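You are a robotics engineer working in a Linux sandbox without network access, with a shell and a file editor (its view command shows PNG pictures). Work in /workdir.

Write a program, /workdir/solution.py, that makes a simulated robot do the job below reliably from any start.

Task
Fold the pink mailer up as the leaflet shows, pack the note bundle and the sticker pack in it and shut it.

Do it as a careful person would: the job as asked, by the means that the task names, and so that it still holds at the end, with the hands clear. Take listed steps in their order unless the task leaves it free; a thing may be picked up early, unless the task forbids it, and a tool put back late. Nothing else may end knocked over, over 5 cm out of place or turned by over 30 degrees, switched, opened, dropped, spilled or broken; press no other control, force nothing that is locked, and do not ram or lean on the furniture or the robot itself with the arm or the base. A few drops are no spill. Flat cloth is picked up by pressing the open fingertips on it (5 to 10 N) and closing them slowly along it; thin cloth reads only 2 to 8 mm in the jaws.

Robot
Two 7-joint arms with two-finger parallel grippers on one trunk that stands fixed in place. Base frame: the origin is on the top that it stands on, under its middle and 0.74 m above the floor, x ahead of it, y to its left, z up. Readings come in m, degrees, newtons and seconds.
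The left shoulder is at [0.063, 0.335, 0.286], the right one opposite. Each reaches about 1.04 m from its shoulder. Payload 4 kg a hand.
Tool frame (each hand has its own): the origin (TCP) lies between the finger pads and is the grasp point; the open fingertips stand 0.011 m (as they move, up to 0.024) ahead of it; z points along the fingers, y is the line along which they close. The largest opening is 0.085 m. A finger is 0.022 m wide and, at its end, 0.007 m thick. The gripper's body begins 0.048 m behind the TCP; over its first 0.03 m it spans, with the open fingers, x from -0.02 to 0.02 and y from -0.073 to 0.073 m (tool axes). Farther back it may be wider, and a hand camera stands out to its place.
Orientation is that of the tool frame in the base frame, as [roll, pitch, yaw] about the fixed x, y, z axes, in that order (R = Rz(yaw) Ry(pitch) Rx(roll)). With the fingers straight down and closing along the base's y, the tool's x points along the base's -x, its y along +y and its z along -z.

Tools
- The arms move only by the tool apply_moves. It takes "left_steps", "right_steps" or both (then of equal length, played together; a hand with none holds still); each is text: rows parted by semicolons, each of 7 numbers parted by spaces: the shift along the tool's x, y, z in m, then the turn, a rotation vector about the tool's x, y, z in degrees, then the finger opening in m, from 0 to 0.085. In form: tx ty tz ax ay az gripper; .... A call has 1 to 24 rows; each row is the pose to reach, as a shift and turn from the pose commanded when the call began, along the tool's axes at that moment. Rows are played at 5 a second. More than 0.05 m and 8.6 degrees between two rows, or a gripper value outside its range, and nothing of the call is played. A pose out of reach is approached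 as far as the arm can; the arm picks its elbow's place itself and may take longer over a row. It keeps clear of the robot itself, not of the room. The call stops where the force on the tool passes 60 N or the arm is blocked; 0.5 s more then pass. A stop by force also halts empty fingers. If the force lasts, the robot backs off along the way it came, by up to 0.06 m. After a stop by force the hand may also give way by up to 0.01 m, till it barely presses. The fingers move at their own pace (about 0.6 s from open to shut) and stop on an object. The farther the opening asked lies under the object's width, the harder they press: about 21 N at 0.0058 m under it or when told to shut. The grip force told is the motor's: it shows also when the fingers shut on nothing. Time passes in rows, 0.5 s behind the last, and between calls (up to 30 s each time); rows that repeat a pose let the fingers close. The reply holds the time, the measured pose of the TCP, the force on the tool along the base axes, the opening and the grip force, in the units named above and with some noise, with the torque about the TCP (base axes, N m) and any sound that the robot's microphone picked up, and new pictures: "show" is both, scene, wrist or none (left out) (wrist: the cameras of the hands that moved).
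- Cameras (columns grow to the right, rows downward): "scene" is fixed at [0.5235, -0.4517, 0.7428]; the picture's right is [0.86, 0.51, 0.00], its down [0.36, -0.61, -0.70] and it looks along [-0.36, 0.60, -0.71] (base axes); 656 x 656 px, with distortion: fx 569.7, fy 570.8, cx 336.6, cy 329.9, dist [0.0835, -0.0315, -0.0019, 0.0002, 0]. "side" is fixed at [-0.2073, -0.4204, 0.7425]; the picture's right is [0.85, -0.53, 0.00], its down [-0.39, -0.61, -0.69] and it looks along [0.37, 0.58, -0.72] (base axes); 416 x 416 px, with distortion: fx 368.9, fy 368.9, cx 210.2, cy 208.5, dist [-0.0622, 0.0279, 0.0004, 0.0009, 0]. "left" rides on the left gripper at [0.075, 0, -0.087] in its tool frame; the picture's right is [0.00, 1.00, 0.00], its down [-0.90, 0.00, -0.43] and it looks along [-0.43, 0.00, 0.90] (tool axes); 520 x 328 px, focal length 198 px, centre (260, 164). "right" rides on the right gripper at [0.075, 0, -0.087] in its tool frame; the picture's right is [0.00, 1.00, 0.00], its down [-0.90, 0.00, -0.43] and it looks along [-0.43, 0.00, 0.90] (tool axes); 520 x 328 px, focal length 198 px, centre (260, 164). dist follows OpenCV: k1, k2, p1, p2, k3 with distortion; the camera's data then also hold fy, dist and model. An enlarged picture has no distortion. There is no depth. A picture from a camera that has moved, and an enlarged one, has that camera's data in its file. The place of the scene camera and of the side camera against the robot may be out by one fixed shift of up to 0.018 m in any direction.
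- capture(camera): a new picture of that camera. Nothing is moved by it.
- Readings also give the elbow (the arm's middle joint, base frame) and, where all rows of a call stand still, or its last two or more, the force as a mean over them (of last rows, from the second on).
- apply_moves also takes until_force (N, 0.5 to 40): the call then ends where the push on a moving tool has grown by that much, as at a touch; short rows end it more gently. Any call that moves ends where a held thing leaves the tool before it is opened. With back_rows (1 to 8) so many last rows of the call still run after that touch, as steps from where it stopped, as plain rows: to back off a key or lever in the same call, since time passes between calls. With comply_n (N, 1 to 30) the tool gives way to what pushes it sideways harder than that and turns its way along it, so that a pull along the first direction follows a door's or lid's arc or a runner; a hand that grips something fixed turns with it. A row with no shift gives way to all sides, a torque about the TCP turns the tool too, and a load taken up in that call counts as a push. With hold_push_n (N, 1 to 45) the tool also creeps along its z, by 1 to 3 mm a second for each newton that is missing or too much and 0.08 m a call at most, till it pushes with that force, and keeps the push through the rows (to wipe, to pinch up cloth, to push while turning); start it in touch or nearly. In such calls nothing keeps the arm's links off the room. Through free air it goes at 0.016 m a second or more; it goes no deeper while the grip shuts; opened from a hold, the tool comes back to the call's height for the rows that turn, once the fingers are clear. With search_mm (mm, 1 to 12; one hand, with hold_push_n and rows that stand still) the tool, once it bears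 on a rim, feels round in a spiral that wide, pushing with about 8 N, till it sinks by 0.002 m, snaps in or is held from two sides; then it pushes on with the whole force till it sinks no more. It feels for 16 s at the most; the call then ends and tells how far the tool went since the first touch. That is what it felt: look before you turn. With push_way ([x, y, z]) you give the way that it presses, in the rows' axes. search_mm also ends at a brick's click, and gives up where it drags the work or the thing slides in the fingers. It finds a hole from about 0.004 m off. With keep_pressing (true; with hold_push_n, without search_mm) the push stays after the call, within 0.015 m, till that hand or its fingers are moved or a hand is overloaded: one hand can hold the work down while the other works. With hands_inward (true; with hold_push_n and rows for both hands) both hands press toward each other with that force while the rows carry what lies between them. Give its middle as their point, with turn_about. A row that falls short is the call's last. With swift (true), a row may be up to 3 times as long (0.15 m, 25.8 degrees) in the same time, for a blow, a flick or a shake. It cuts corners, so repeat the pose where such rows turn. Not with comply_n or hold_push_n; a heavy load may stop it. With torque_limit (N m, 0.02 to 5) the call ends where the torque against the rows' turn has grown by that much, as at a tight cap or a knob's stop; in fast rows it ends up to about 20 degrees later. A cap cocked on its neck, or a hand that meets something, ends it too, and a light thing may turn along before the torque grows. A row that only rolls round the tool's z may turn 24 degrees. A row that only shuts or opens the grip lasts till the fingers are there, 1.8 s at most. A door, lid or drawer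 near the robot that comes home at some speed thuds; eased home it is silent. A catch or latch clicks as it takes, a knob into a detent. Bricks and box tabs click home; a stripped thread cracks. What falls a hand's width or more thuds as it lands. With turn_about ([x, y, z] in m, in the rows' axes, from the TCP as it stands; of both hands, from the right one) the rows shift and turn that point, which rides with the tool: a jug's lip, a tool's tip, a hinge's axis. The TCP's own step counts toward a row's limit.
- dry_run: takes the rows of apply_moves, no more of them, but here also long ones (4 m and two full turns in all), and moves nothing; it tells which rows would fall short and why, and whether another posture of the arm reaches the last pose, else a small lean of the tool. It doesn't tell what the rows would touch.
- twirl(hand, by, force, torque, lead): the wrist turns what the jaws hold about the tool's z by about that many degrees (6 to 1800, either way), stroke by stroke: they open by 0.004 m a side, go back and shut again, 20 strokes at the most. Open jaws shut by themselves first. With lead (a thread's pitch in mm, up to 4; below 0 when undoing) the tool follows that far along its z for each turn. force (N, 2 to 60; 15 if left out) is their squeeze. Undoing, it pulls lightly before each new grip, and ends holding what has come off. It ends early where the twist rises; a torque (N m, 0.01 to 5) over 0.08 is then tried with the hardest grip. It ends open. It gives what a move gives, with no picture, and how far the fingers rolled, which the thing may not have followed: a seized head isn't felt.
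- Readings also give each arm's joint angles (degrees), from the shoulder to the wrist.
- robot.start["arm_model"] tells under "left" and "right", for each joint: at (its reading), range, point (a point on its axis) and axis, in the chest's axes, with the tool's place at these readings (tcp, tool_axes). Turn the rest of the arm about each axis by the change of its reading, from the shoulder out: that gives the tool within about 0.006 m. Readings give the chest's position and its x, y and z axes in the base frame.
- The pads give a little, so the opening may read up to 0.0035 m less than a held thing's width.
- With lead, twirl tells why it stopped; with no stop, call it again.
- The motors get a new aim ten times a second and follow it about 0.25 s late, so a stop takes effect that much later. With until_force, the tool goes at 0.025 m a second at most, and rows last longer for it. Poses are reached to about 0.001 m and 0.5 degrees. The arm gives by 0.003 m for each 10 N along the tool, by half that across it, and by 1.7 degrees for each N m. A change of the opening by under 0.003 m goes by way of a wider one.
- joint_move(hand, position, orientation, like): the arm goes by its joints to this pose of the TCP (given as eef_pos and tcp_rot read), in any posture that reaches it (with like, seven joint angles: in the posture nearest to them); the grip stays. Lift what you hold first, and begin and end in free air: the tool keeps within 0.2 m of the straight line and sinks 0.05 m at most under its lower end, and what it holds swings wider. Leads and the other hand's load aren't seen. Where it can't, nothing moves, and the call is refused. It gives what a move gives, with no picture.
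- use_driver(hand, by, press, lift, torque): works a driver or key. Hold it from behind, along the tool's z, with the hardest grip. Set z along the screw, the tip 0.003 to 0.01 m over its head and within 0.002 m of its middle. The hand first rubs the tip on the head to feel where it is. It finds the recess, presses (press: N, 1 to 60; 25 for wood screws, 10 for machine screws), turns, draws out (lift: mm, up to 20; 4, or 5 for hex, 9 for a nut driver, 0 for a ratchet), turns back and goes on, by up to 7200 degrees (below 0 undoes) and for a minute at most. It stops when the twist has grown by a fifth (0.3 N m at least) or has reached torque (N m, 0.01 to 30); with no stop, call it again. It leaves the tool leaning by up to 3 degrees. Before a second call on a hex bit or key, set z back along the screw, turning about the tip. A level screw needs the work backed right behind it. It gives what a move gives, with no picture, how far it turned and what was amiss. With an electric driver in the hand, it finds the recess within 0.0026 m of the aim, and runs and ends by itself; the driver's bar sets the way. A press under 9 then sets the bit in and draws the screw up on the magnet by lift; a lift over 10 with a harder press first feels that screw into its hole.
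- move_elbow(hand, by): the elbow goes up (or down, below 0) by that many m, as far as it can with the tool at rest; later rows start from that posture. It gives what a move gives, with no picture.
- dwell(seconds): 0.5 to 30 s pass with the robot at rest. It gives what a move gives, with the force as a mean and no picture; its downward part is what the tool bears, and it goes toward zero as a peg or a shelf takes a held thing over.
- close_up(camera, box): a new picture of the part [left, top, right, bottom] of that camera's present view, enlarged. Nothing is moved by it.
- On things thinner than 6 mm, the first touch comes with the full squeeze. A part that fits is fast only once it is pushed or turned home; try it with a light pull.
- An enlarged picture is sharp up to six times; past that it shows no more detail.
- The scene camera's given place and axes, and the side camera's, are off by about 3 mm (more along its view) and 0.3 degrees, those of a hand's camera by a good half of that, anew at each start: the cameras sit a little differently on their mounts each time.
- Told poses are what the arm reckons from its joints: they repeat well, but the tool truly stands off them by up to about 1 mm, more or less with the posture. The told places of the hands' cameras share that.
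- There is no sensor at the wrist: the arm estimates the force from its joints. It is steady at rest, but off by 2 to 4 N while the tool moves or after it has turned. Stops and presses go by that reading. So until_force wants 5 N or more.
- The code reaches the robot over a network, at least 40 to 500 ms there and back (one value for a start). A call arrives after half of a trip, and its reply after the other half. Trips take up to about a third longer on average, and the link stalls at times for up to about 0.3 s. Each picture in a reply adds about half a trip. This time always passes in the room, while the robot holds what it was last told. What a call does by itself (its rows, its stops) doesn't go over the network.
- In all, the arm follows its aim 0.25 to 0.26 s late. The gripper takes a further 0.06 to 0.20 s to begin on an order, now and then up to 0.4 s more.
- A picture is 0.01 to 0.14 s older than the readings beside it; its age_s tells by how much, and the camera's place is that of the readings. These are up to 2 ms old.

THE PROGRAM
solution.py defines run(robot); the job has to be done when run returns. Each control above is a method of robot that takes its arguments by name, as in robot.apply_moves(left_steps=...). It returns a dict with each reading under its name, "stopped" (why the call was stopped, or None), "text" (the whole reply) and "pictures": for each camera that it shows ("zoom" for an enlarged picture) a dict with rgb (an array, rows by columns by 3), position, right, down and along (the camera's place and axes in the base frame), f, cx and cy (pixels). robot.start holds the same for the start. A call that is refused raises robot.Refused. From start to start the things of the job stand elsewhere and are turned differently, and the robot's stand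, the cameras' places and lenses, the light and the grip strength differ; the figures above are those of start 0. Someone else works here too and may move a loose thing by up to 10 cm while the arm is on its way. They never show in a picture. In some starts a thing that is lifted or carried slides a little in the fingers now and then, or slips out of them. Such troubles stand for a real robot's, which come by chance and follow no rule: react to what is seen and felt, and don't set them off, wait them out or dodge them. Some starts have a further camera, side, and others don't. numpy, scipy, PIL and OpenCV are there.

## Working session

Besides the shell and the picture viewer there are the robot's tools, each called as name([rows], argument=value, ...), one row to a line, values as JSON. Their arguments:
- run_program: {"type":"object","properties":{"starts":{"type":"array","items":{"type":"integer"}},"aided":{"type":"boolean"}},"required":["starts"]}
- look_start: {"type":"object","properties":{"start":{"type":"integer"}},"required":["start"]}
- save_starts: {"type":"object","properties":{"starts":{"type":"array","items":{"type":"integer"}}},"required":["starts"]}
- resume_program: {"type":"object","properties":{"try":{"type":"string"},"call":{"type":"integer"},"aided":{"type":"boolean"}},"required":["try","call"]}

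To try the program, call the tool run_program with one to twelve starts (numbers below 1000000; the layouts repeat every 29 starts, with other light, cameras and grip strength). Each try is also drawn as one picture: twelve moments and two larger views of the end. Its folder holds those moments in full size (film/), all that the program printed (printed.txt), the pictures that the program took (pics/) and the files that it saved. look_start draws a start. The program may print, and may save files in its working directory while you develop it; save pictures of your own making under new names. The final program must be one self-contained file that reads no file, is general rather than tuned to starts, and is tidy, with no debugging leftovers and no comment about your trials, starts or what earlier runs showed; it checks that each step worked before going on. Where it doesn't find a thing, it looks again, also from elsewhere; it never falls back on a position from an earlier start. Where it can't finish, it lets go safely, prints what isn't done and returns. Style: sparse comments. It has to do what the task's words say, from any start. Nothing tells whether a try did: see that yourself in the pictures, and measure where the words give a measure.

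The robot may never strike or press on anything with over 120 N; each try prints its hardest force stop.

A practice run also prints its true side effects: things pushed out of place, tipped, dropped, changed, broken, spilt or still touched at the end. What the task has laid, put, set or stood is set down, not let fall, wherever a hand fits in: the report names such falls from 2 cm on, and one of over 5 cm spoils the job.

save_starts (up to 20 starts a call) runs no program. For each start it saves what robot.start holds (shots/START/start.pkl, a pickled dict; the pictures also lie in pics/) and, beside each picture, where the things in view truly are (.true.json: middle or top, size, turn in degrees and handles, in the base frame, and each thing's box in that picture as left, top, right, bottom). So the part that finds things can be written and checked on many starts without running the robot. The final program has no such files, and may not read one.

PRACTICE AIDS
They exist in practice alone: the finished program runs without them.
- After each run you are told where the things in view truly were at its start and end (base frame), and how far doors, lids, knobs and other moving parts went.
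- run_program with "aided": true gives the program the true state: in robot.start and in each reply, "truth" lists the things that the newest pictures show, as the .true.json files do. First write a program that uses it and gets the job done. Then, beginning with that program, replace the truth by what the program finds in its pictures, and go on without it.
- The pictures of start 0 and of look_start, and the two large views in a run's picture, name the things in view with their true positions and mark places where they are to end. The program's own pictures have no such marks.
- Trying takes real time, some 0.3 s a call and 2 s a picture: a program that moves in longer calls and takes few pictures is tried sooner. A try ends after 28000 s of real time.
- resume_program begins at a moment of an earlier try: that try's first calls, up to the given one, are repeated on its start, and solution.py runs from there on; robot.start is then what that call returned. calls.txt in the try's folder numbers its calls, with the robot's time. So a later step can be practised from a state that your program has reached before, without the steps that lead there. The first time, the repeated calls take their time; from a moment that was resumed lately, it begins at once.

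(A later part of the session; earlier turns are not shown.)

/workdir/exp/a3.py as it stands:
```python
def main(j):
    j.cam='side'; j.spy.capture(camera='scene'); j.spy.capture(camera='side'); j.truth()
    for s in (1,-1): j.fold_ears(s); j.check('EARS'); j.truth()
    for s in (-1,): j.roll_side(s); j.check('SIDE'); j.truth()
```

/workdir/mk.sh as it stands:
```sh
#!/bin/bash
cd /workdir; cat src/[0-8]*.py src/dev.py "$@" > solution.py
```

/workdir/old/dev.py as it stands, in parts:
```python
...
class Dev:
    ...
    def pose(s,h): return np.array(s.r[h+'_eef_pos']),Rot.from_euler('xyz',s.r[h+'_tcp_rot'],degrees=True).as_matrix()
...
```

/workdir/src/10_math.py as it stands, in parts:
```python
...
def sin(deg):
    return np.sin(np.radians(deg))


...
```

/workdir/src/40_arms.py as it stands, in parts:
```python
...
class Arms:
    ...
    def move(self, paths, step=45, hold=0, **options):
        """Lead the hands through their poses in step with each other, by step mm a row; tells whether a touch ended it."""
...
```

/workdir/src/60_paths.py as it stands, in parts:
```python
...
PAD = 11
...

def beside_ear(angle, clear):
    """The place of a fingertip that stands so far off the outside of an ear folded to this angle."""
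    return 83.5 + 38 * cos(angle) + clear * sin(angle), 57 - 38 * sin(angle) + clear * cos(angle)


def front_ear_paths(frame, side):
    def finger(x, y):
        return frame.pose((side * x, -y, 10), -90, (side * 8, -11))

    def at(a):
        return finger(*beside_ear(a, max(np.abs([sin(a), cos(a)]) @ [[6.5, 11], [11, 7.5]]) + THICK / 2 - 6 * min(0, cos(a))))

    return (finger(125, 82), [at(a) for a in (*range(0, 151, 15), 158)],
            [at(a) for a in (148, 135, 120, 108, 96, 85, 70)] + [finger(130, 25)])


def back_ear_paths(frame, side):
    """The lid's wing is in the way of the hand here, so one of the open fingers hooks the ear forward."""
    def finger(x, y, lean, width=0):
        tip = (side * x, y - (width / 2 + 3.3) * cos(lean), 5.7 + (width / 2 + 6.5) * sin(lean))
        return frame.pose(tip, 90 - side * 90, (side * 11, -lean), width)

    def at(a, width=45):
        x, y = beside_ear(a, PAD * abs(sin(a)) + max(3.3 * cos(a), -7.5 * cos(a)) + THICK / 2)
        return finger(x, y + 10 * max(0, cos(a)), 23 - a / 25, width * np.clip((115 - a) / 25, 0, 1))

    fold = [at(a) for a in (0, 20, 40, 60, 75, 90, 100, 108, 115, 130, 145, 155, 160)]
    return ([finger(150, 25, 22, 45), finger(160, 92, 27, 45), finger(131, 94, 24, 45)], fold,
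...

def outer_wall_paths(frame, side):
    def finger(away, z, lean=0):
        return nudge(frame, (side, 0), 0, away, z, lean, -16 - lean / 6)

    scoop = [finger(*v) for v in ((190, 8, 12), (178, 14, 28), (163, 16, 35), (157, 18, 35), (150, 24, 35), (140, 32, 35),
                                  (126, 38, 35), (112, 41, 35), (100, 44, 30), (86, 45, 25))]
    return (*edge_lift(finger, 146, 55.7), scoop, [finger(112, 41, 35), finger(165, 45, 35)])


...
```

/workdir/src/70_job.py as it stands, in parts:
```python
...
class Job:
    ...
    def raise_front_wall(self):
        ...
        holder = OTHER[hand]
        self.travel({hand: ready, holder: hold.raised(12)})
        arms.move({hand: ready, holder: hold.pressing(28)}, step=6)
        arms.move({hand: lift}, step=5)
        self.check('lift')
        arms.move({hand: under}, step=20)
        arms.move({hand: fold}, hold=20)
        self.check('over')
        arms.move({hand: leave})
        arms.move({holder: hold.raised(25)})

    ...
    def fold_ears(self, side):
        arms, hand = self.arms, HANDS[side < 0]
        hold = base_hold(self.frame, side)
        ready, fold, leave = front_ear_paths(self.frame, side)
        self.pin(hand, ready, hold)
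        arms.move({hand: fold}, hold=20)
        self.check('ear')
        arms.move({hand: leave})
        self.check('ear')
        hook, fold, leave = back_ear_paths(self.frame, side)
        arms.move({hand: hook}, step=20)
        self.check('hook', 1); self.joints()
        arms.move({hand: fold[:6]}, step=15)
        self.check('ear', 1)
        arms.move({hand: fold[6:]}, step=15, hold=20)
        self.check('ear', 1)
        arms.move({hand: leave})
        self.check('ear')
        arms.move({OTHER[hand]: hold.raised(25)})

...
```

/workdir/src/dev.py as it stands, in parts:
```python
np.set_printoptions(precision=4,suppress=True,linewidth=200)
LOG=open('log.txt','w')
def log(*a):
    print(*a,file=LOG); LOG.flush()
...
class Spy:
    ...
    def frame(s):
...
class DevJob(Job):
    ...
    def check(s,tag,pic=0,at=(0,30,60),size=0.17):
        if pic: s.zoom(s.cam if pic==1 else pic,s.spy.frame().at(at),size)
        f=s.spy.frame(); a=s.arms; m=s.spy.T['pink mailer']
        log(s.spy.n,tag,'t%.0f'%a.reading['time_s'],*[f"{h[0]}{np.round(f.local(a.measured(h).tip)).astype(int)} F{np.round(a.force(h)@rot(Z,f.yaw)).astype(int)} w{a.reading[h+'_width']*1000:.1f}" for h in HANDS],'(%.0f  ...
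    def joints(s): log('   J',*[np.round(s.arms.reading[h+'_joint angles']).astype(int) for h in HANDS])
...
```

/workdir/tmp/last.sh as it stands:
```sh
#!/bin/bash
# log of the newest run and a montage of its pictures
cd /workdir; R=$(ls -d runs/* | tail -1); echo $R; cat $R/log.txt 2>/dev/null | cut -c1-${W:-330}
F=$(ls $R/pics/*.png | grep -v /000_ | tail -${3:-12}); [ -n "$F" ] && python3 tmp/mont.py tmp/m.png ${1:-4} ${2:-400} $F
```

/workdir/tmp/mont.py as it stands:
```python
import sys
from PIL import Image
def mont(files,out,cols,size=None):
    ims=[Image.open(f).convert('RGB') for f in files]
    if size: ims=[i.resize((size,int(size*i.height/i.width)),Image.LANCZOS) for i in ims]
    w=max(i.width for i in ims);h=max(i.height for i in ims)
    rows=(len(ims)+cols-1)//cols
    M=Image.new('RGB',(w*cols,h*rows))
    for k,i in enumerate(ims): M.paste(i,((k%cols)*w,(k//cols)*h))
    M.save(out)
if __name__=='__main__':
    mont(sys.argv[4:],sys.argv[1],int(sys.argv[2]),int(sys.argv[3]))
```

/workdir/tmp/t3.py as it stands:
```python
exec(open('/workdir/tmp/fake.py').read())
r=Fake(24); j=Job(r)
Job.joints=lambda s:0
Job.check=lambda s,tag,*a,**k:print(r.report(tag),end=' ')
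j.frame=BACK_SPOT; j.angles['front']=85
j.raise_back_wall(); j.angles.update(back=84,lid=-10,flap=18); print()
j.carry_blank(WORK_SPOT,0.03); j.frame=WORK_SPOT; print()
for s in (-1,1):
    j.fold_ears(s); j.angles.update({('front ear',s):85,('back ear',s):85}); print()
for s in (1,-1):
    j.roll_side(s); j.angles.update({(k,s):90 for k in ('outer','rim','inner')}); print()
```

resume_program(try="019_start24", call=71, aided=true)

```text
start 24: the program ran to its end; ended at 156 s after 28 calls; force stops 0; side effects: wj mailer is still touched; wj mailer right back ear is still touched; wj mailer lid is still touched; wj mailer right dust is still touched; picture: runs/020_start24/film.png
truly, at the start (base frame, m): pink mailer middle [0.201, -0.034, 0.001], turned 87.0 degrees; note bundle middle [0.236, -0.314, 0.009], turned 73.0 degrees; pink mailer inside top [0.197, -0.034, 0.002], turned 87.0 degrees; sticker pack middle [0.2, 0.343, 0.009], turned -81.0 degrees; pink mailer right front ear middle [0.289, 0.07, 0.001], turned to -0.0 degrees (shut 90.0, open 0.0); pink mailer front wall middle [0.285, -0.038, 0.001], turned to 0.0 degrees (shut 90.0, open 0.0); pink mailer right inner wall middle [0.21, 0.141, 0.001], turned to 0.0 degrees (shut 90.0, open 0.0); pink mailer right wall top middle [0.208, 0.111, 0.001], turned to 0.0 degrees (shut 90.0, open 0.0); pink mailer right outer wall middle [0.207, 0.08, 0.001], turned to -0.0 degrees (shut 90.0, open 0.0); pink mailer left front ear middle [0.279, -0.146, 0.001], turned to -0.0 degrees (shut 90.0, open 0.0); pink mailer left inner wall middle [0.193, -0.21, 0.001], turned to 0.0 degrees (shut 90.0, open 0.0); pink mailer left wall top middle [0.194, -0.179, 0.001], turned to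 0.0 degrees (shut 90.0, open 0.0); pink mailer left outer wall middle [0.196, -0.149, 0.001], turned to -0.0 degrees (shut 90.0, open 0.0); pink mailer right back ear middle [0.124, 0.078, 0.001], turned to 0.0 degrees (shut 90.0, open 0.0); pink mailer back wall middle [0.117, -0.03, 0.001], turned to -0.0 degrees (shut 90.0, open 0.0)
truly, at the end (base frame, m): pink mailer middle [0.232, -0.004, 0.003], turned 87.0 degrees; note bundle middle [0.236, -0.314, 0.009], turned 73.0 degrees; pink mailer inside top [0.228, -0.004, 0.004], turned 87.0 degrees; sticker pack middle [0.216, 0.356, 0.009], turned -57.0 degrees; pink mailer right back ear middle [0.2, 0.104, 0.028], turned to 17.5 degrees (shut 90.0, open 0.0); pink mailer right outer wall middle [0.239, 0.11, 0.003], turned to -6.4 degrees (shut 90.0, open 0.0); pink mailer right wall top middle [0.241, 0.141, 0.001], turned to 4.3 degrees (shut 90.0, open 0.0); pink mailer right front ear middle [0.282, 0.084, 0.04], turned to 69.0 degrees (shut 90.0, open 0.0); pink mailer right inner wall middle [0.242, 0.171, 0.001], turned to 0.5 degrees (shut 90.0, open 0.0); pink mailer left outer wall middle [0.225, -0.118, 0.001], turned to 1.7 degrees (shut 90.0, open 0.0); pink mailer back wall middle [0.187, -0.002, 0.03], turned to 113.8 degrees (shut 90.0, open 0.0); pink mailer front wall middle [0.298, -0.009, 0.029], turned to 67.5 degrees (shut 90.0, open 0.0); pink mailer left back ear middle [0.18, -0.11, 0.025], turned to -1.3 degrees (shut 90.0, open 0.0); pink mailer left front ear middle [0.292, -0.117, 0.025], turned to -0.7 degrees (shut 90.0, open 0.0); pink mailer right lid wing middle [0.184, 0.094, 0.111], turned to -19.2 degrees (shut 90.0, open 0.0); pink mailer left wall top middle [0.223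, -0.149, 0.001], turned to -0.0 degrees (shut 90.0, open 0.0)
truly, parts that move: pink mailer right front ear turns from 90 (shut) to 0 (open) degrees: -0 at the start, -0.7 to 148.7 on the way, 69 at the end; pink mailer front wall turns from 90 (shut) to 0 (open) degrees: 0 at the start, 0 to 81.1 on the way, 67.5 at the end; pink mailer right inner wall turns from 90 (shut) to 0 (open) degrees: 0 at the start, 0 to 0.5 on the way, 0.5 at the end; pink mailer right wall top turns from 90 (shut) to 0 (open) degrees: 0 at the start, 0 to 4.3 on the way, 4.3 at the end; pink mailer right outer wall turns from 90 (shut) to 0 (open) degrees: -0 at the start, -6.4 to 0.3 on the way, -6.4 at the end; pink mailer left front ear turns from 90 (shut) to 0 (open) degrees: -0 at the start, -0.7 to -0 on the way, -0.7 at the end; pink mailer left inner wall turns from 90 (shut) to 0 (open) degrees: 0 at the start, 0 to 0 on the way, -0 at the end; pink mailer left wall top turns from 90 (shut) to 0 (open) degrees: 0 at the start, 0 to 0 on the way, -0 at the end
```

```bash
cd /workdir && W=230 tmp/last.sh 4 450 8
```

```text
runs/020_start24
3 h0 t134 l[127  63  17] F[ 0  0 -1] w44.8 r[-47  -4   3] F[-3  1 25] w0.0 (226 -1 90.0 z1 t0) front=67 back=68 fe+=69
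4 h0 t135 l[125  55  17] F[1 1 0] w44.8 r[-47  -4   3] F[-2  1 25] w0.0 (226 -0 90.0 z1 t0) be+=5 front=67 back=75 fe+=69
7 h0 t137 l[122  48  17] F[0 0 0] w44.8 r[-47  -4   3] F[-2  1 25] w0.0 (226 -0 90.0 z1 t0) be+=9 front=67 back=82 fe+=69
9 h1 t139 l[121  44  17] F[-1  1  0] w44.8 r[-47  -4   3] F[-3  1 25] w0.0 (226 -0 90.0 z1 t0) be+=9 front=67 back=86 fe+=69
10 h1 t140 l[121  40  17] F[-1  1 -1] w44.8 r[-47  -4   3] F[-3  1 25] w0.0 (226 -0 90.0 z1 t0) be+=9 front=67 back=90 fe+=69
12 h1 t142 l[121  36  17] F[0 1 0] w44.8 r[-47  -4   3] F[-2  1 25] w0.0 (226 -0 90.0 z1 t0) be+=9 front=67 back=94 fe+=69
14 h2 t144 l[121  32  17] F[-1  1 -1] w44.8 r[-47  -4   3] F[-2  1 25] w0.0 (226 -0 90.0 z1 t0) be+=12 fe+=69 front=68 back=97
15 h2 t145 l[120  29  17] F[ 1  3 -2] w45.2 r[-47  -4   3] F[-2  1 25] w0.0 (226 -0 90.0 z1 t0) be+=13 fe+=69 back=100 front=68
17 h2 t146 l[120  25  17] F[1 3 0] w45.2 r[-47  -4   3] F[-3  1 26] w0.0 (226 -0 89.8 z2 t1) be+=13 o+=-2 fe+=69 back=105 front=68 w+=-4
19 h3 t148 l[119  22  17] F[3 3 1] w45.2 r[-47  -4   3] F[-3  1 26] w0.0 (226 -1 89.7 z2 t1) be+=14 o+=-3 r+=2 fe+=69 back=108 front=68 w+=-7
20 h3 t149 l[118  20  17] F[5 5 1] w45.6 r[-47  -4   3] F[-3  0 26] w0.0 (227 -1 89.4 z3 t1) be+=14 o+=-4 r+=3 fe+=69 back=111 front=68 w+=-11
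22 h3 t151 l[117  20  16] F[10  6  2] w45.6 r[-47  -4   3] F[-5 -2 26] w0.0 (228 -2 88.6 z3 t1) be+=15 o+=-5 r+=3 fe+=69 back=112 front=68 w+=-12
24 h4 t153 l[116  20  17] F[10  7  2] w46.0 r[-47  -3   3] F[-6 -3 27] w0.0 (230 -3 87.6 z3 t1) be+=16 o+=-6 r+=4 fe+=69 back=113 front=68 w+=-13
25 h4 t154 l[114  20  17] F[12  7  3] w46.0 r[-47  -3   3] F[-8 -4 27] w0.0 (231 -3 87.2 z3 t1) be+=17 o+=-6 r+=4 fe+=69 o-=2 back=113 front=68 w+=-17
27 h4 t155 l[113  20  16] F[13  9  5] w46.0 r[-47  -3   3] F[-8 -4 27] w0.0 (232 -4 86.5 z3 t2) be+=17 o+=-6 r+=4 fe+=69 o-=2 back=114 front=68 w+=-19
```

View /workdir/tmp/m.png

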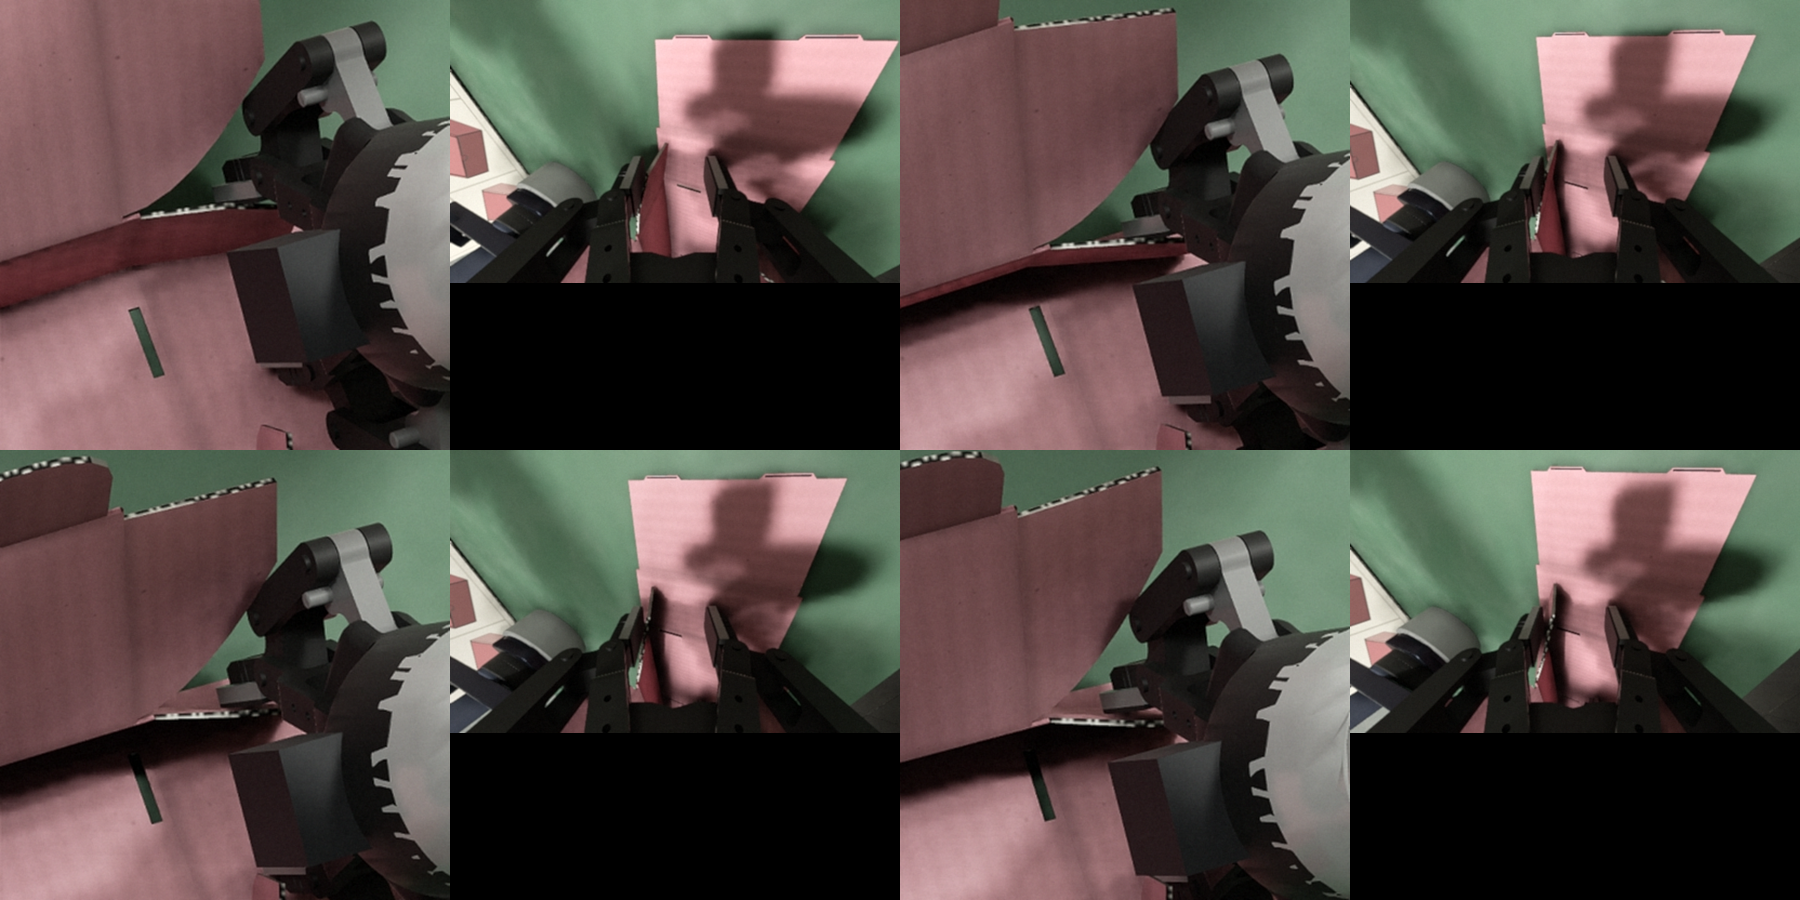

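```bash
cd /workdir
python3 - <<'E'
s=open('src/60_paths.py').read()
a=s.index('def beside_ear'); b=s.index('def outer_wall_paths')
s=s[:a]+'''def front_ear_paths(frame, side):
    def finger(x, y):
        return frame.pose((side * x, -y, 9), -90, (side * 20, -12))

    fold = [finger(*v) for v in ((124, 64), (122, 48), (115, 33), (105, 23), (93, 17), (80, 14), (67, 15), (57, 20), (50, 27))]
    return finger(122, 84), fold, fold[-2:3:-1] + [finger(125, 10)]


def back_ear_paths(frame, side):
    """The hand leans out of the way of the lid's wing and meets the ear low down, so that the wall stays up."""
    def finger(x, y, outward, forward):
        return frame.pose((side * x, y, 3.6 + PAD * sin(outward) + 6.5 * sin(forward)), 90 - side * 90,
                          (side * outward, -forward))

    behind = [finger(*v) for v in ((150, 20, 22, 22), (160, 60, 25, 33), (158, 100, 25, 38), (134, 100, 25, 37))]
    fold = [finger(*v) for v in ((134, 80, 25, 33), (134, 62, 25, 31), (131, 48, 24, 29), (124, 36, 22, 26), (114, 27, 19, 23),
                                 (104, 21, 15, 21), (94, 18, 12, 20), (80, 17, 11, 18), (66, 20, 11, 17), (57, 26, 11, 17),
                                 (52, 33, 11, 17))]
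    return behind, fold, [finger(x, y, 11, 17) for x, y in ((57, 27), (66, 24), (80, 24), (92, 24), (102, 24), (125, 20))]


'''+s[b:]
open('src/60_paths.py','w').write(s)
s=open('src/70_job.py').read()
s=s.replace("""        arms.move({hand: fold[:6]}, step=15)
        self.check('ear', 1)
""","""        for p in fold[:6]:
            arms.move({hand: p}, step=15)
            self.check('ear')
""").replace("""        arms.move({hand: leave})
        self.check('ear')""","""        arms.move({hand: leave}, step=8)
        self.check('ear')""")
open('src/70_job.py','w').write(s)
s=open('src/dev.py').read()
s=s.replace("log(s.spy.n,tag,","log(s.spy.n+N0,tag,").replace("LOG=open","N0=0\nLOG=open")
open('src/dev.py','w').write(s)
E
python3 tmp/t3.py | cut -c1-420; echo "N0=61" > exp/n.py; ./mk.sh exp/a3.py exp/n.py
```

```text
lift t14 m7 j85 f89 h151 s32 | over t30 m7 j84 f134 h48 s49 | lid t34 m7 j47 f158 h43 s0 | 
grip t50 m7 j131 f60 h53 s77 | carried t54 m15 j126 f74 h164 s0 | 
ear t70 m5 j100 f108 h31 s5 | ear t73 m2 j52 f146 h34 s0 | hook t77 m3 j48 f61 h104 s0 | ear t78 m4 j44 f76 h137 s0 | ear t80 m4 j46 f88 h135 s0 | ear t80 m6 j48 f106 h130 s0 | ear t81 m7 j51 f116 h119 s0 | ear t82 m7 j57 f126 h103 s0 | ear t83 m9 j69 f136 h84 s0 | ear t90 m11 j86 f89 h27 s0 | ear t93 m6 j86 f96 h31 s0 | 
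ear t106 m5 j118 f108 h31 s5 | ear t110 m2 j52 f146 h34 s0 | hook t114 m3 j48 f61 h104 s0 | ear t115 m4 j44 f76 h137 s0 | ear t116 m4 j46 f88 h135 s0 | ear t117 m6 j48 f106 h130 s0 | ear t118 m7 j52 f116 h119 s0 | ear t119 m7 j57 f126 h103 s0 | ear t120 m9 j69 f136 h84 s0 | ear t126 m11 j86 f89 h27 s0 | ear t129 m6 j86 f96 h31 s0 | 
lift t137 m5 j106 f108 h99 s0 | scoop t140 m5 j104 f107 h157 s0 | scoop t142 m6 j31 f109 h190 s0 | scoop t143 m6 j31 f117 h170 s0 | scoop t144 m6 j33 f119 h141 s0 | scoop t146 m6 j55 f128 h104 s0 | free t155 m6 j63 f102 h104 s0 | roll t157 m7 j64 f118 h117 s0 | roll t158 m7 j63 f144 h90 s0 | roll t159 m8 j63 f153 h78 s0 | roll t160 m8 j56 f149 h60 s0 | roll t162 m8 j41 f147 h44 s0 | roll t163 m10 j22 f146 h34 s0 | ro
lift t182 m5 j110 f108 h27 s0 | scoop t185 m5 j104 f107 h157 s0 | scoop t186 m6 j31 f109 h190 s0 | scoop t188 m6 j31 f117 h170 s0 | scoop t189 m6 j33 f119 h141 s0 | scoop t191 m6 j55 f128 h104 s0 | free t200 m6 j63 f102 h104 s0 | roll t202 m7 j64 f118 h117 s0 | roll t203 m7 j63 f144 h90 s0 | roll t204 m8 j63 f153 h78 s0 | roll t205 m8 j56 f149 h60 s0 | roll t206 m8 j41 f147 h44 s0 | roll t207 m10 j22 f146 h34 s0 | ro
```

resume_program(try="015_start24", call=61, aided=true)

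```text
start 24: the program ran to its end; ended at 231 s after 70 calls; force stops 1, the hardest at 60 N; side effects: wj mailer is still touched; wj mailer left side is still touched; wj mailer left inner is still touched; picture: runs/021_start24/film.png
truly, at the start (base frame, m): pink mailer middle [0.201, -0.034, 0.001], turned 87.0 degrees; note bundle middle [0.236, -0.314, 0.009], turned 73.0 degrees; pink mailer inside top [0.197, -0.034, 0.002], turned 87.0 degrees; sticker pack middle [0.2, 0.343, 0.009], turned -81.0 degrees; pink mailer right front ear middle [0.289, 0.07, 0.001], turned to -0.0 degrees (shut 90.0, open 0.0); pink mailer front wall middle [0.285, -0.038, 0.001], turned to 0.0 degrees (shut 90.0, open 0.0); pink mailer right inner wall middle [0.21, 0.141, 0.001], turned to 0.0 degrees (shut 90.0, open 0.0); pink mailer right wall top middle [0.208, 0.111, 0.001], turned to 0.0 degrees (shut 90.0, open 0.0); pink mailer right outer wall middle [0.207, 0.08, 0.001], turned to -0.0 degrees (shut 90.0, open 0.0); pink mailer left front ear middle [0.279, -0.146, 0.001], turned to -0.0 degrees (shut 90.0, open 0.0); pink mailer left inner wall middle [0.193, -0.21, 0.001], turned to 0.0 degrees (shut 90.0, open 0.0); pink mailer left wall top middle [0.194, -0.179, 0.001], turned to 0.0 degrees (shut 90.0, open 0.0); pink mailer left outer wall middle [0.196, -0.149, 0.001], turned to -0.0 degrees (shut 90.0, open 0.0); pink mailer right back ear middle [0.124, 0.078, 0.001], turned to 0.0 degrees (shut 90.0, open 0.0); pink mailer back wall middle [0.117, -0.03, 0.001], turned to -0.0 degrees (shut 90.0, open 0.0)
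truly, at the end (base frame, m): pink mailer middle [0.226, -0.003, 0.001], turned 90.0 degrees; note bundle middle [0.236, -0.314, 0.009], turned 73.0 degrees; pink mailer inside top [0.222, -0.003, 0.002], turned 90.0 degrees; sticker pack middle [0.216, 0.356, 0.009], turned -57.0 degrees; pink mailer left wall top middle [0.225, -0.059, 0.048], turned to 129.2 degrees (shut 90.0, open 0.0); pink mailer left outer wall middle [0.225, -0.074, 0.026], turned to 120.2 degrees (shut 90.0, open 0.0); pink mailer left inner wall middle [0.225, -0.04, 0.025], turned to -20.8 degrees (shut 90.0, open 0.0); pink mailer right front ear middle [0.274, 0.088, 0.036], turned to 72.4 degrees (shut 90.0, open 0.0); pink mailer right back ear middle [0.177, 0.082, 0.037], turned to 86.8 degrees (shut 90.0, open 0.0); pink mailer right outer wall middle [0.226, 0.111, 0.001], turned to 0.2 degrees (shut 90.0, open 0.0); pink mailer left front ear middle [0.289, -0.063, 0.027], turned to 167.6 degrees (shut 90.0, open 0.0); pink mailer left back ear middle [0.16, -0.062, 0.027], turned to 166.4 degrees (shut 90.0, open 0.0); pink mailer front wall middle [0.295, -0.003, 0.026], turned to 61.9 degrees (shut 90.0, open 0.0); pink mailer right wall top middle [0.226, 0.142, 0.001], turned to -0.2 degrees (shut 90.0, open 0.0); pink mailer back wall middle [0.154, -0.003, 0.025], turned to 58.0 degrees (shut 90.0, open 0.0); pink mailer right inner wall middle [0.226, 0.173, 0.001], turned to -0.2 degrees (shut 90.0, open 0.0)
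truly, parts that move: pink mailer right front ear turns from 90 (shut) to 0 (open) degrees: -0 at the start, -0.7 to 154.2 on the way, 72.4 at the end; pink mailer front wall turns from 90 (shut) to 0 (open) degrees: 0 at the start, 0 to 81.1 on the way, 61.9 at the end; pink mailer right inner wall turns from 90 (shut) to 0 (open) degrees: 0 at the start, -0.2 to 0 on the way, -0.2 at the end; pink mailer right wall top turns from 90 (shut) to 0 (open) degrees: 0 at the start, -0.2 to 0 on the way, -0.2 at the end; pink mailer right outer wall turns from 90 (shut) to 0 (open) degrees: -0 at the start, -0 to 0.3 on the way, 0.2 at the end; pink mailer left front ear turns from 90 (shut) to 0 (open) degrees: -0 at the start, -0.7 to 167.8 on the way, 167.6 at the end; pink mailer left inner wall turns from 90 (shut) to 0 (open) degrees: 0 at the start, -37.5 to 55.8 on the way, -20.8 at the end; pink mailer left wall top turns from 90 (shut) to 0 (open) degrees: 0 at the start, 0 to 135.9 on the way, 129.2 at the end
```

```bash
cd /workdir && W=230 tmp/last.sh 5 380 15 | sed -E 's/ w0.0//g; s/ z1 t0//'
```

```text
runs/021_start24
   J [  3  40 -19 128 -29  22  10] [  31   34  -19  131  -10   15 -128]
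67 ear t124 l[ 50 -27  10] F[-2  1  1] r[-47  -2   3] F[-4  2 26] (226 -1 90.0) fe+=154 front=78 back=68
68 ear t128 l[125 -10  10] F[-3  0 -1] r[-47  -2   3] F[-4  1 26] (226 -1 90.0) fe+=87 front=74 back=68
71 hook t132 l[133 100  13] F[ 0  1 -2] r[-47  -3   3] F[-4  2 26] (226 -0 90.0) front=74 back=68
   J [ 12  49  -3 140 -55  37 -46] [  32   36  -18  130  -10   14 -127]
72 ear t134 l[134  79  13] F[ 1  1 -2] r[-47  -3   3] F[-4  2 26] (226 -0 90.0) be+=11 front=74 back=68 fe+=87
73 ear t135 l[134  62  12] F[ 1  2 -2] r[-47  -3   3] F[-4  2 25] (226 -0 90.0) be+=21 front=74 back=73 fe+=87
74 ear t136 l[131  48  12] F[-1  1 -2] r[-47  -3   3] F[-4  2 25] (226 -0 90.0) be+=34 front=74 back=74 fe+=87
75 ear t137 l[124  36  11] F[ 0  1 -2] r[-47  -3   3] F[-4  2 25] (226 -0 90.0) be+=48 front=74 fe+=87 back=74
76 ear t138 l[114  27  10] F[ 1  1 -1] r[-47  -3   3] F[-4  2 25] (226 -0 90.0) be+=62 fe+=87 front=74 back=74
77 ear t139 l[104  21   9] F[1 1 0] r[-47  -3   3] F[-4  2 25] (226 -0 90.0) be+=77 fe+=87 front=74 back=73
80 ear t145 l[52 32  8] F[-1  0  0] r[-47  -3   3] F[-4  2 25] (226 -0 90.0) be+=150 fe+=113 back=58 front=76
81 ear t149 l[125  20   8] F[-3  0 -1] r[-47  -3   3] F[-3  2 25] (226 -0 90.0) be+=87 fe+=71 front=76 back=58
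82 EARS t150 l[125  20   8] F[-2  0 -1] r[-48  -3  26] F[-1  0  1] (226 -0 90.0) be+=87 fe+=72 front=76 back=58
   J [ 50  32   7 131 -49  23 -88] [-16  48 -46 127  25  22 -44]
86 ear t163 l[48 -3  3] F[ 2  2 27] r[-50 -27   8] F[ 1  1 -1] (226 -0 89.8) fe-=155 fe+=72 front=80 be+=87 back=58
87 ear t166 l[48 -3  3] F[ 2  2 27] r[-125  -10    8] F[ 0  2 -2] (226 -1 89.8) fe+=72 fe-=86 be+=87 front=75 back=58
89 hook t171 l[48 -3  3] F[ 2  2 27] r[-135  100   11] F[0 0 1] (226 -1 89.8) fe+=72 be+=87 front=75 back=58
   J [ 49  34   5 131 -51  21 -86] [-10  56 -33 140 -17  20 -90]
90 ear t172 l[48 -3  3] F[ 2  2 27] r[-135   80   10] F[-1  1  1] (226 -1 89.8) be-=10 fe+=72 be+=87 front=75 back=66 fe-=86
91 ear t173 l[48 -3  3] F[ 2  2 26] r[-134   63   10] F[-1 -1  1] (226 -1 89.8) be-=21 fe+=72 be+=87 front=75 back=72 fe-=86
92 ear t174 l[48 -3  3] F[ 2  1 26] r[-132   49   10] F[-1  1 -1] (226 -1 89.8) be-=33 fe+=72 be+=87 front=75 back=73 fe-=86
93 ear t175 l[48 -3  3] F[ 1  2 26] r[-124   36   10] F[-1  1  0] (226 -1 89.8) be-=47 fe+=72 be+=87 front=75 fe-=86 back=73
94 ear t176 l[48 -3  3] F[ 1  2 26] r[-114   27    9] F[ 0 -1  0] (226 -1 89.8) be-=62 fe+=72 be+=87 fe-=86 front=75 back=72
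95 ear t177 l[48 -3  3] F[ 1  2 25] r[-104   21    7] F[-2 -1 -1] (226 -1 89.8) be-=76 fe+=72 fe-=86 be+=87 front=75 back=72
98 ear t184 l[48 -3  3] F[ 1  2 25] r[-53  33   7] F[-2  1  0] (226 -1 89.8) be-=151 fe+=72 be+=87 fe-=114 back=60 front=76
99 ear t187 l[48 -2  3] F[ 0  2 24] r[-125   21    7] F[-1  0  0] (227 -1 89.8) fe+=72 be-=88 be+=87 fe-=71 front=77 back=59
100 EARS t188 l[48 -3 27] F[ 0  0 -1] r[-125   21    7] F[-1  0  0] (226 -0 90.0) fe+=72 be-=88 be+=87 fe-=72 front=77 back=59
   J [ 51  33   7 131 -49  23 -88] [  17   32   -7  138   -6   25 -108]
103 lift t195 l[48 -3  3] F[ 3  0 27] r[-194    0   43] F[-10   0  10] (226 0 89.5) fe+=72 i-=45 be+=87 front=77 r-=5 back=59 fe-=72 be-=88
105 scoop t199 l[48 -3  3] F[ 3  0 26] r[-188   -2   11] F[-1 -1 -1] (226 0 89.5) i-=27 fe+=72 r-=5 be+=87 front=77 o-=6 back=59 fe-=72 be-=88
107 scoop t200 l[48 -3  3] F[ 3  0 26] r[-166   -2   14] F[-1 -1  0] (226 0 89.5) i-=38 r-=10 fe+=72 be+=87 o-=7 front=77 fe-=72 back=59 be-=88
109 scoop t202 l[48 -3  3] F[ 3  0 26] r[-150   -1   28] F[-3  1  0] (226 0 89.5) i-=24 r-=4 fe+=72 o-=31 be+=87 front=77 fe-=72 back=59 be-=88
110 scoop t203 l[48 -3  3] F[ 3 -1 26] r[-121   -1   37] F[-1  0  1] (226 0 89.5) i-=19 o-=59 fe+=72 fe-=80 be+=87 front=76 be-=88 back=59
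111 scoop t205 l[48 -3  3] F[ 3  0 26] r[-96  -1  42] F[0 1 0] (226 0 89.5) o-=91 i-=19 fe-=92 fe+=72 be+=87 be-=91 front=76 back=59
115 free t214 l[48 -3  3] F[ 4  0 26] r[-173   -1   52] F[ 1 -1  1] w43.6 (226 0 89.6) i-=19 fe+=72 be+=87 front=76 back=59 o-=48 fe-=90 be-=88
116 roll t216 l[48 -3  3] F[ 4  0 27] r[-123   -1   52] F[ 1 -1  0] w43.6 (226 0 89.6) i-=19 fe+=72 o-=78 be+=87 fe-=90 front=76 be-=88 back=59
118 roll t218 l[48 -3  3] F[ 4  0 27] r[-95  -1  51] F[ 1 -1  1] w43.6 (226 0 89.6) r-=3 o-=101 fe+=72 i-=19 fe-=126 be+=87 be-=111 front=73 back=59
119 roll t219 l[48 -3  3] F[ 4  0 26] r[-83  -1  51] F[1 0 0] w43.6 (226 0 89.6) r-=3 o-=110 i-=20 fe+=72 fe-=138 be+=87 be-=125 front=70 back=59
121 roll t220 l[48 -3  3] F[ 3  0 26] r[-73  -1  53] F[0 0 0] w43.6 (226 0 89.6) r-=5 o-=116 i-=24 fe+=72 fe-=143 be+=87 be-=134 front=67 back=58
122 roll t222 l[48 -3  3] F[ 3  0 26] r[-66  -1  53] F[-1 -1  2] w43.6 (226 -0 89.5) r-=7 o-=120 i-=29 fe+=72 fe-=147 be+=87 be-=139 front=65 back=58
124 roll t223 l[48 -3  3] F[ 4  0 26] r[-64  -1  47] F[2 1 5] w44.4 (226 -0 89.5) r-=15 o-=123 i-=46 fe+=72 fe-=149 be+=87 be-=147 front=63 back=60
125 roll t224 l[48 -3  3] F[ 3  1 27] r[-63  -1  38] F[3 1 5] w44.4 (226 -0 89.5) r-=45 o-=126 i-=56 fe+=72 fe-=161 be+=87 be-=159 front=62 back=59
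127 roll t226 l[48 -3  3] F[ 3  0 26] r[-62  -2  34] F[ 5  3 16] w40.8 (226 -0 89.5) r-=86 o-=125 i-=17 fe+=72 fe-=163 be+=87 be-=162 front=61 back=58
128 roll t228 l[48 -3  3] F[ 3  0 26] r[-60  -2  32] F[11  6 21] w34.8 (226 -0 89.5) r-=126 o-=125 i-=-26 fe+=72 fe-=165 be+=87 be-=164 front=61 back=58
130 roll t229 l[48 -3  3] F[ 2  0 26] r[-58  -2  33] F[16  8 27] w30.0 (226 -1 89.5) r-=136 o-=126 i-=-38 fe+=72 fe-=165 be+=87 be-=164 front=61 back=58
   >> 70 ['stops so far: 1, the hardest at 60 N', 'stopped in row 1 (left hand): the force on the tool passed its limit at 60 N (the readings are from after the stop); the commanded pose is now the measured one']
Traceback (most recent call last):
  File "solution.py", line 722, in run
    try: main(DevJob(robot))
         ~~~~^^^^^^^^^^^^^^^
  File "solution.py", line 727, in main
    for s in (-1,): j.roll_side(s); j.check('SIDE'); j.truth()
                    ~~~~~~~~~~~^^^
  File "solution.py", line 660, in roll_side
    arms.move({hand: p}, step=10)
    ~~~~~~~~~^^^^^^^^^^^^^^^^^^^^
  File "solution.py", line 370, in move
    raise Trouble('a move was stopped: %s' % stop)
<run_path>.Trouble: a move was stopped: stopped in row 1 (left hand): the force on the tool passed its limit at 60 N (the readings are from after the stop); the commanded pose is now the measured one
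```

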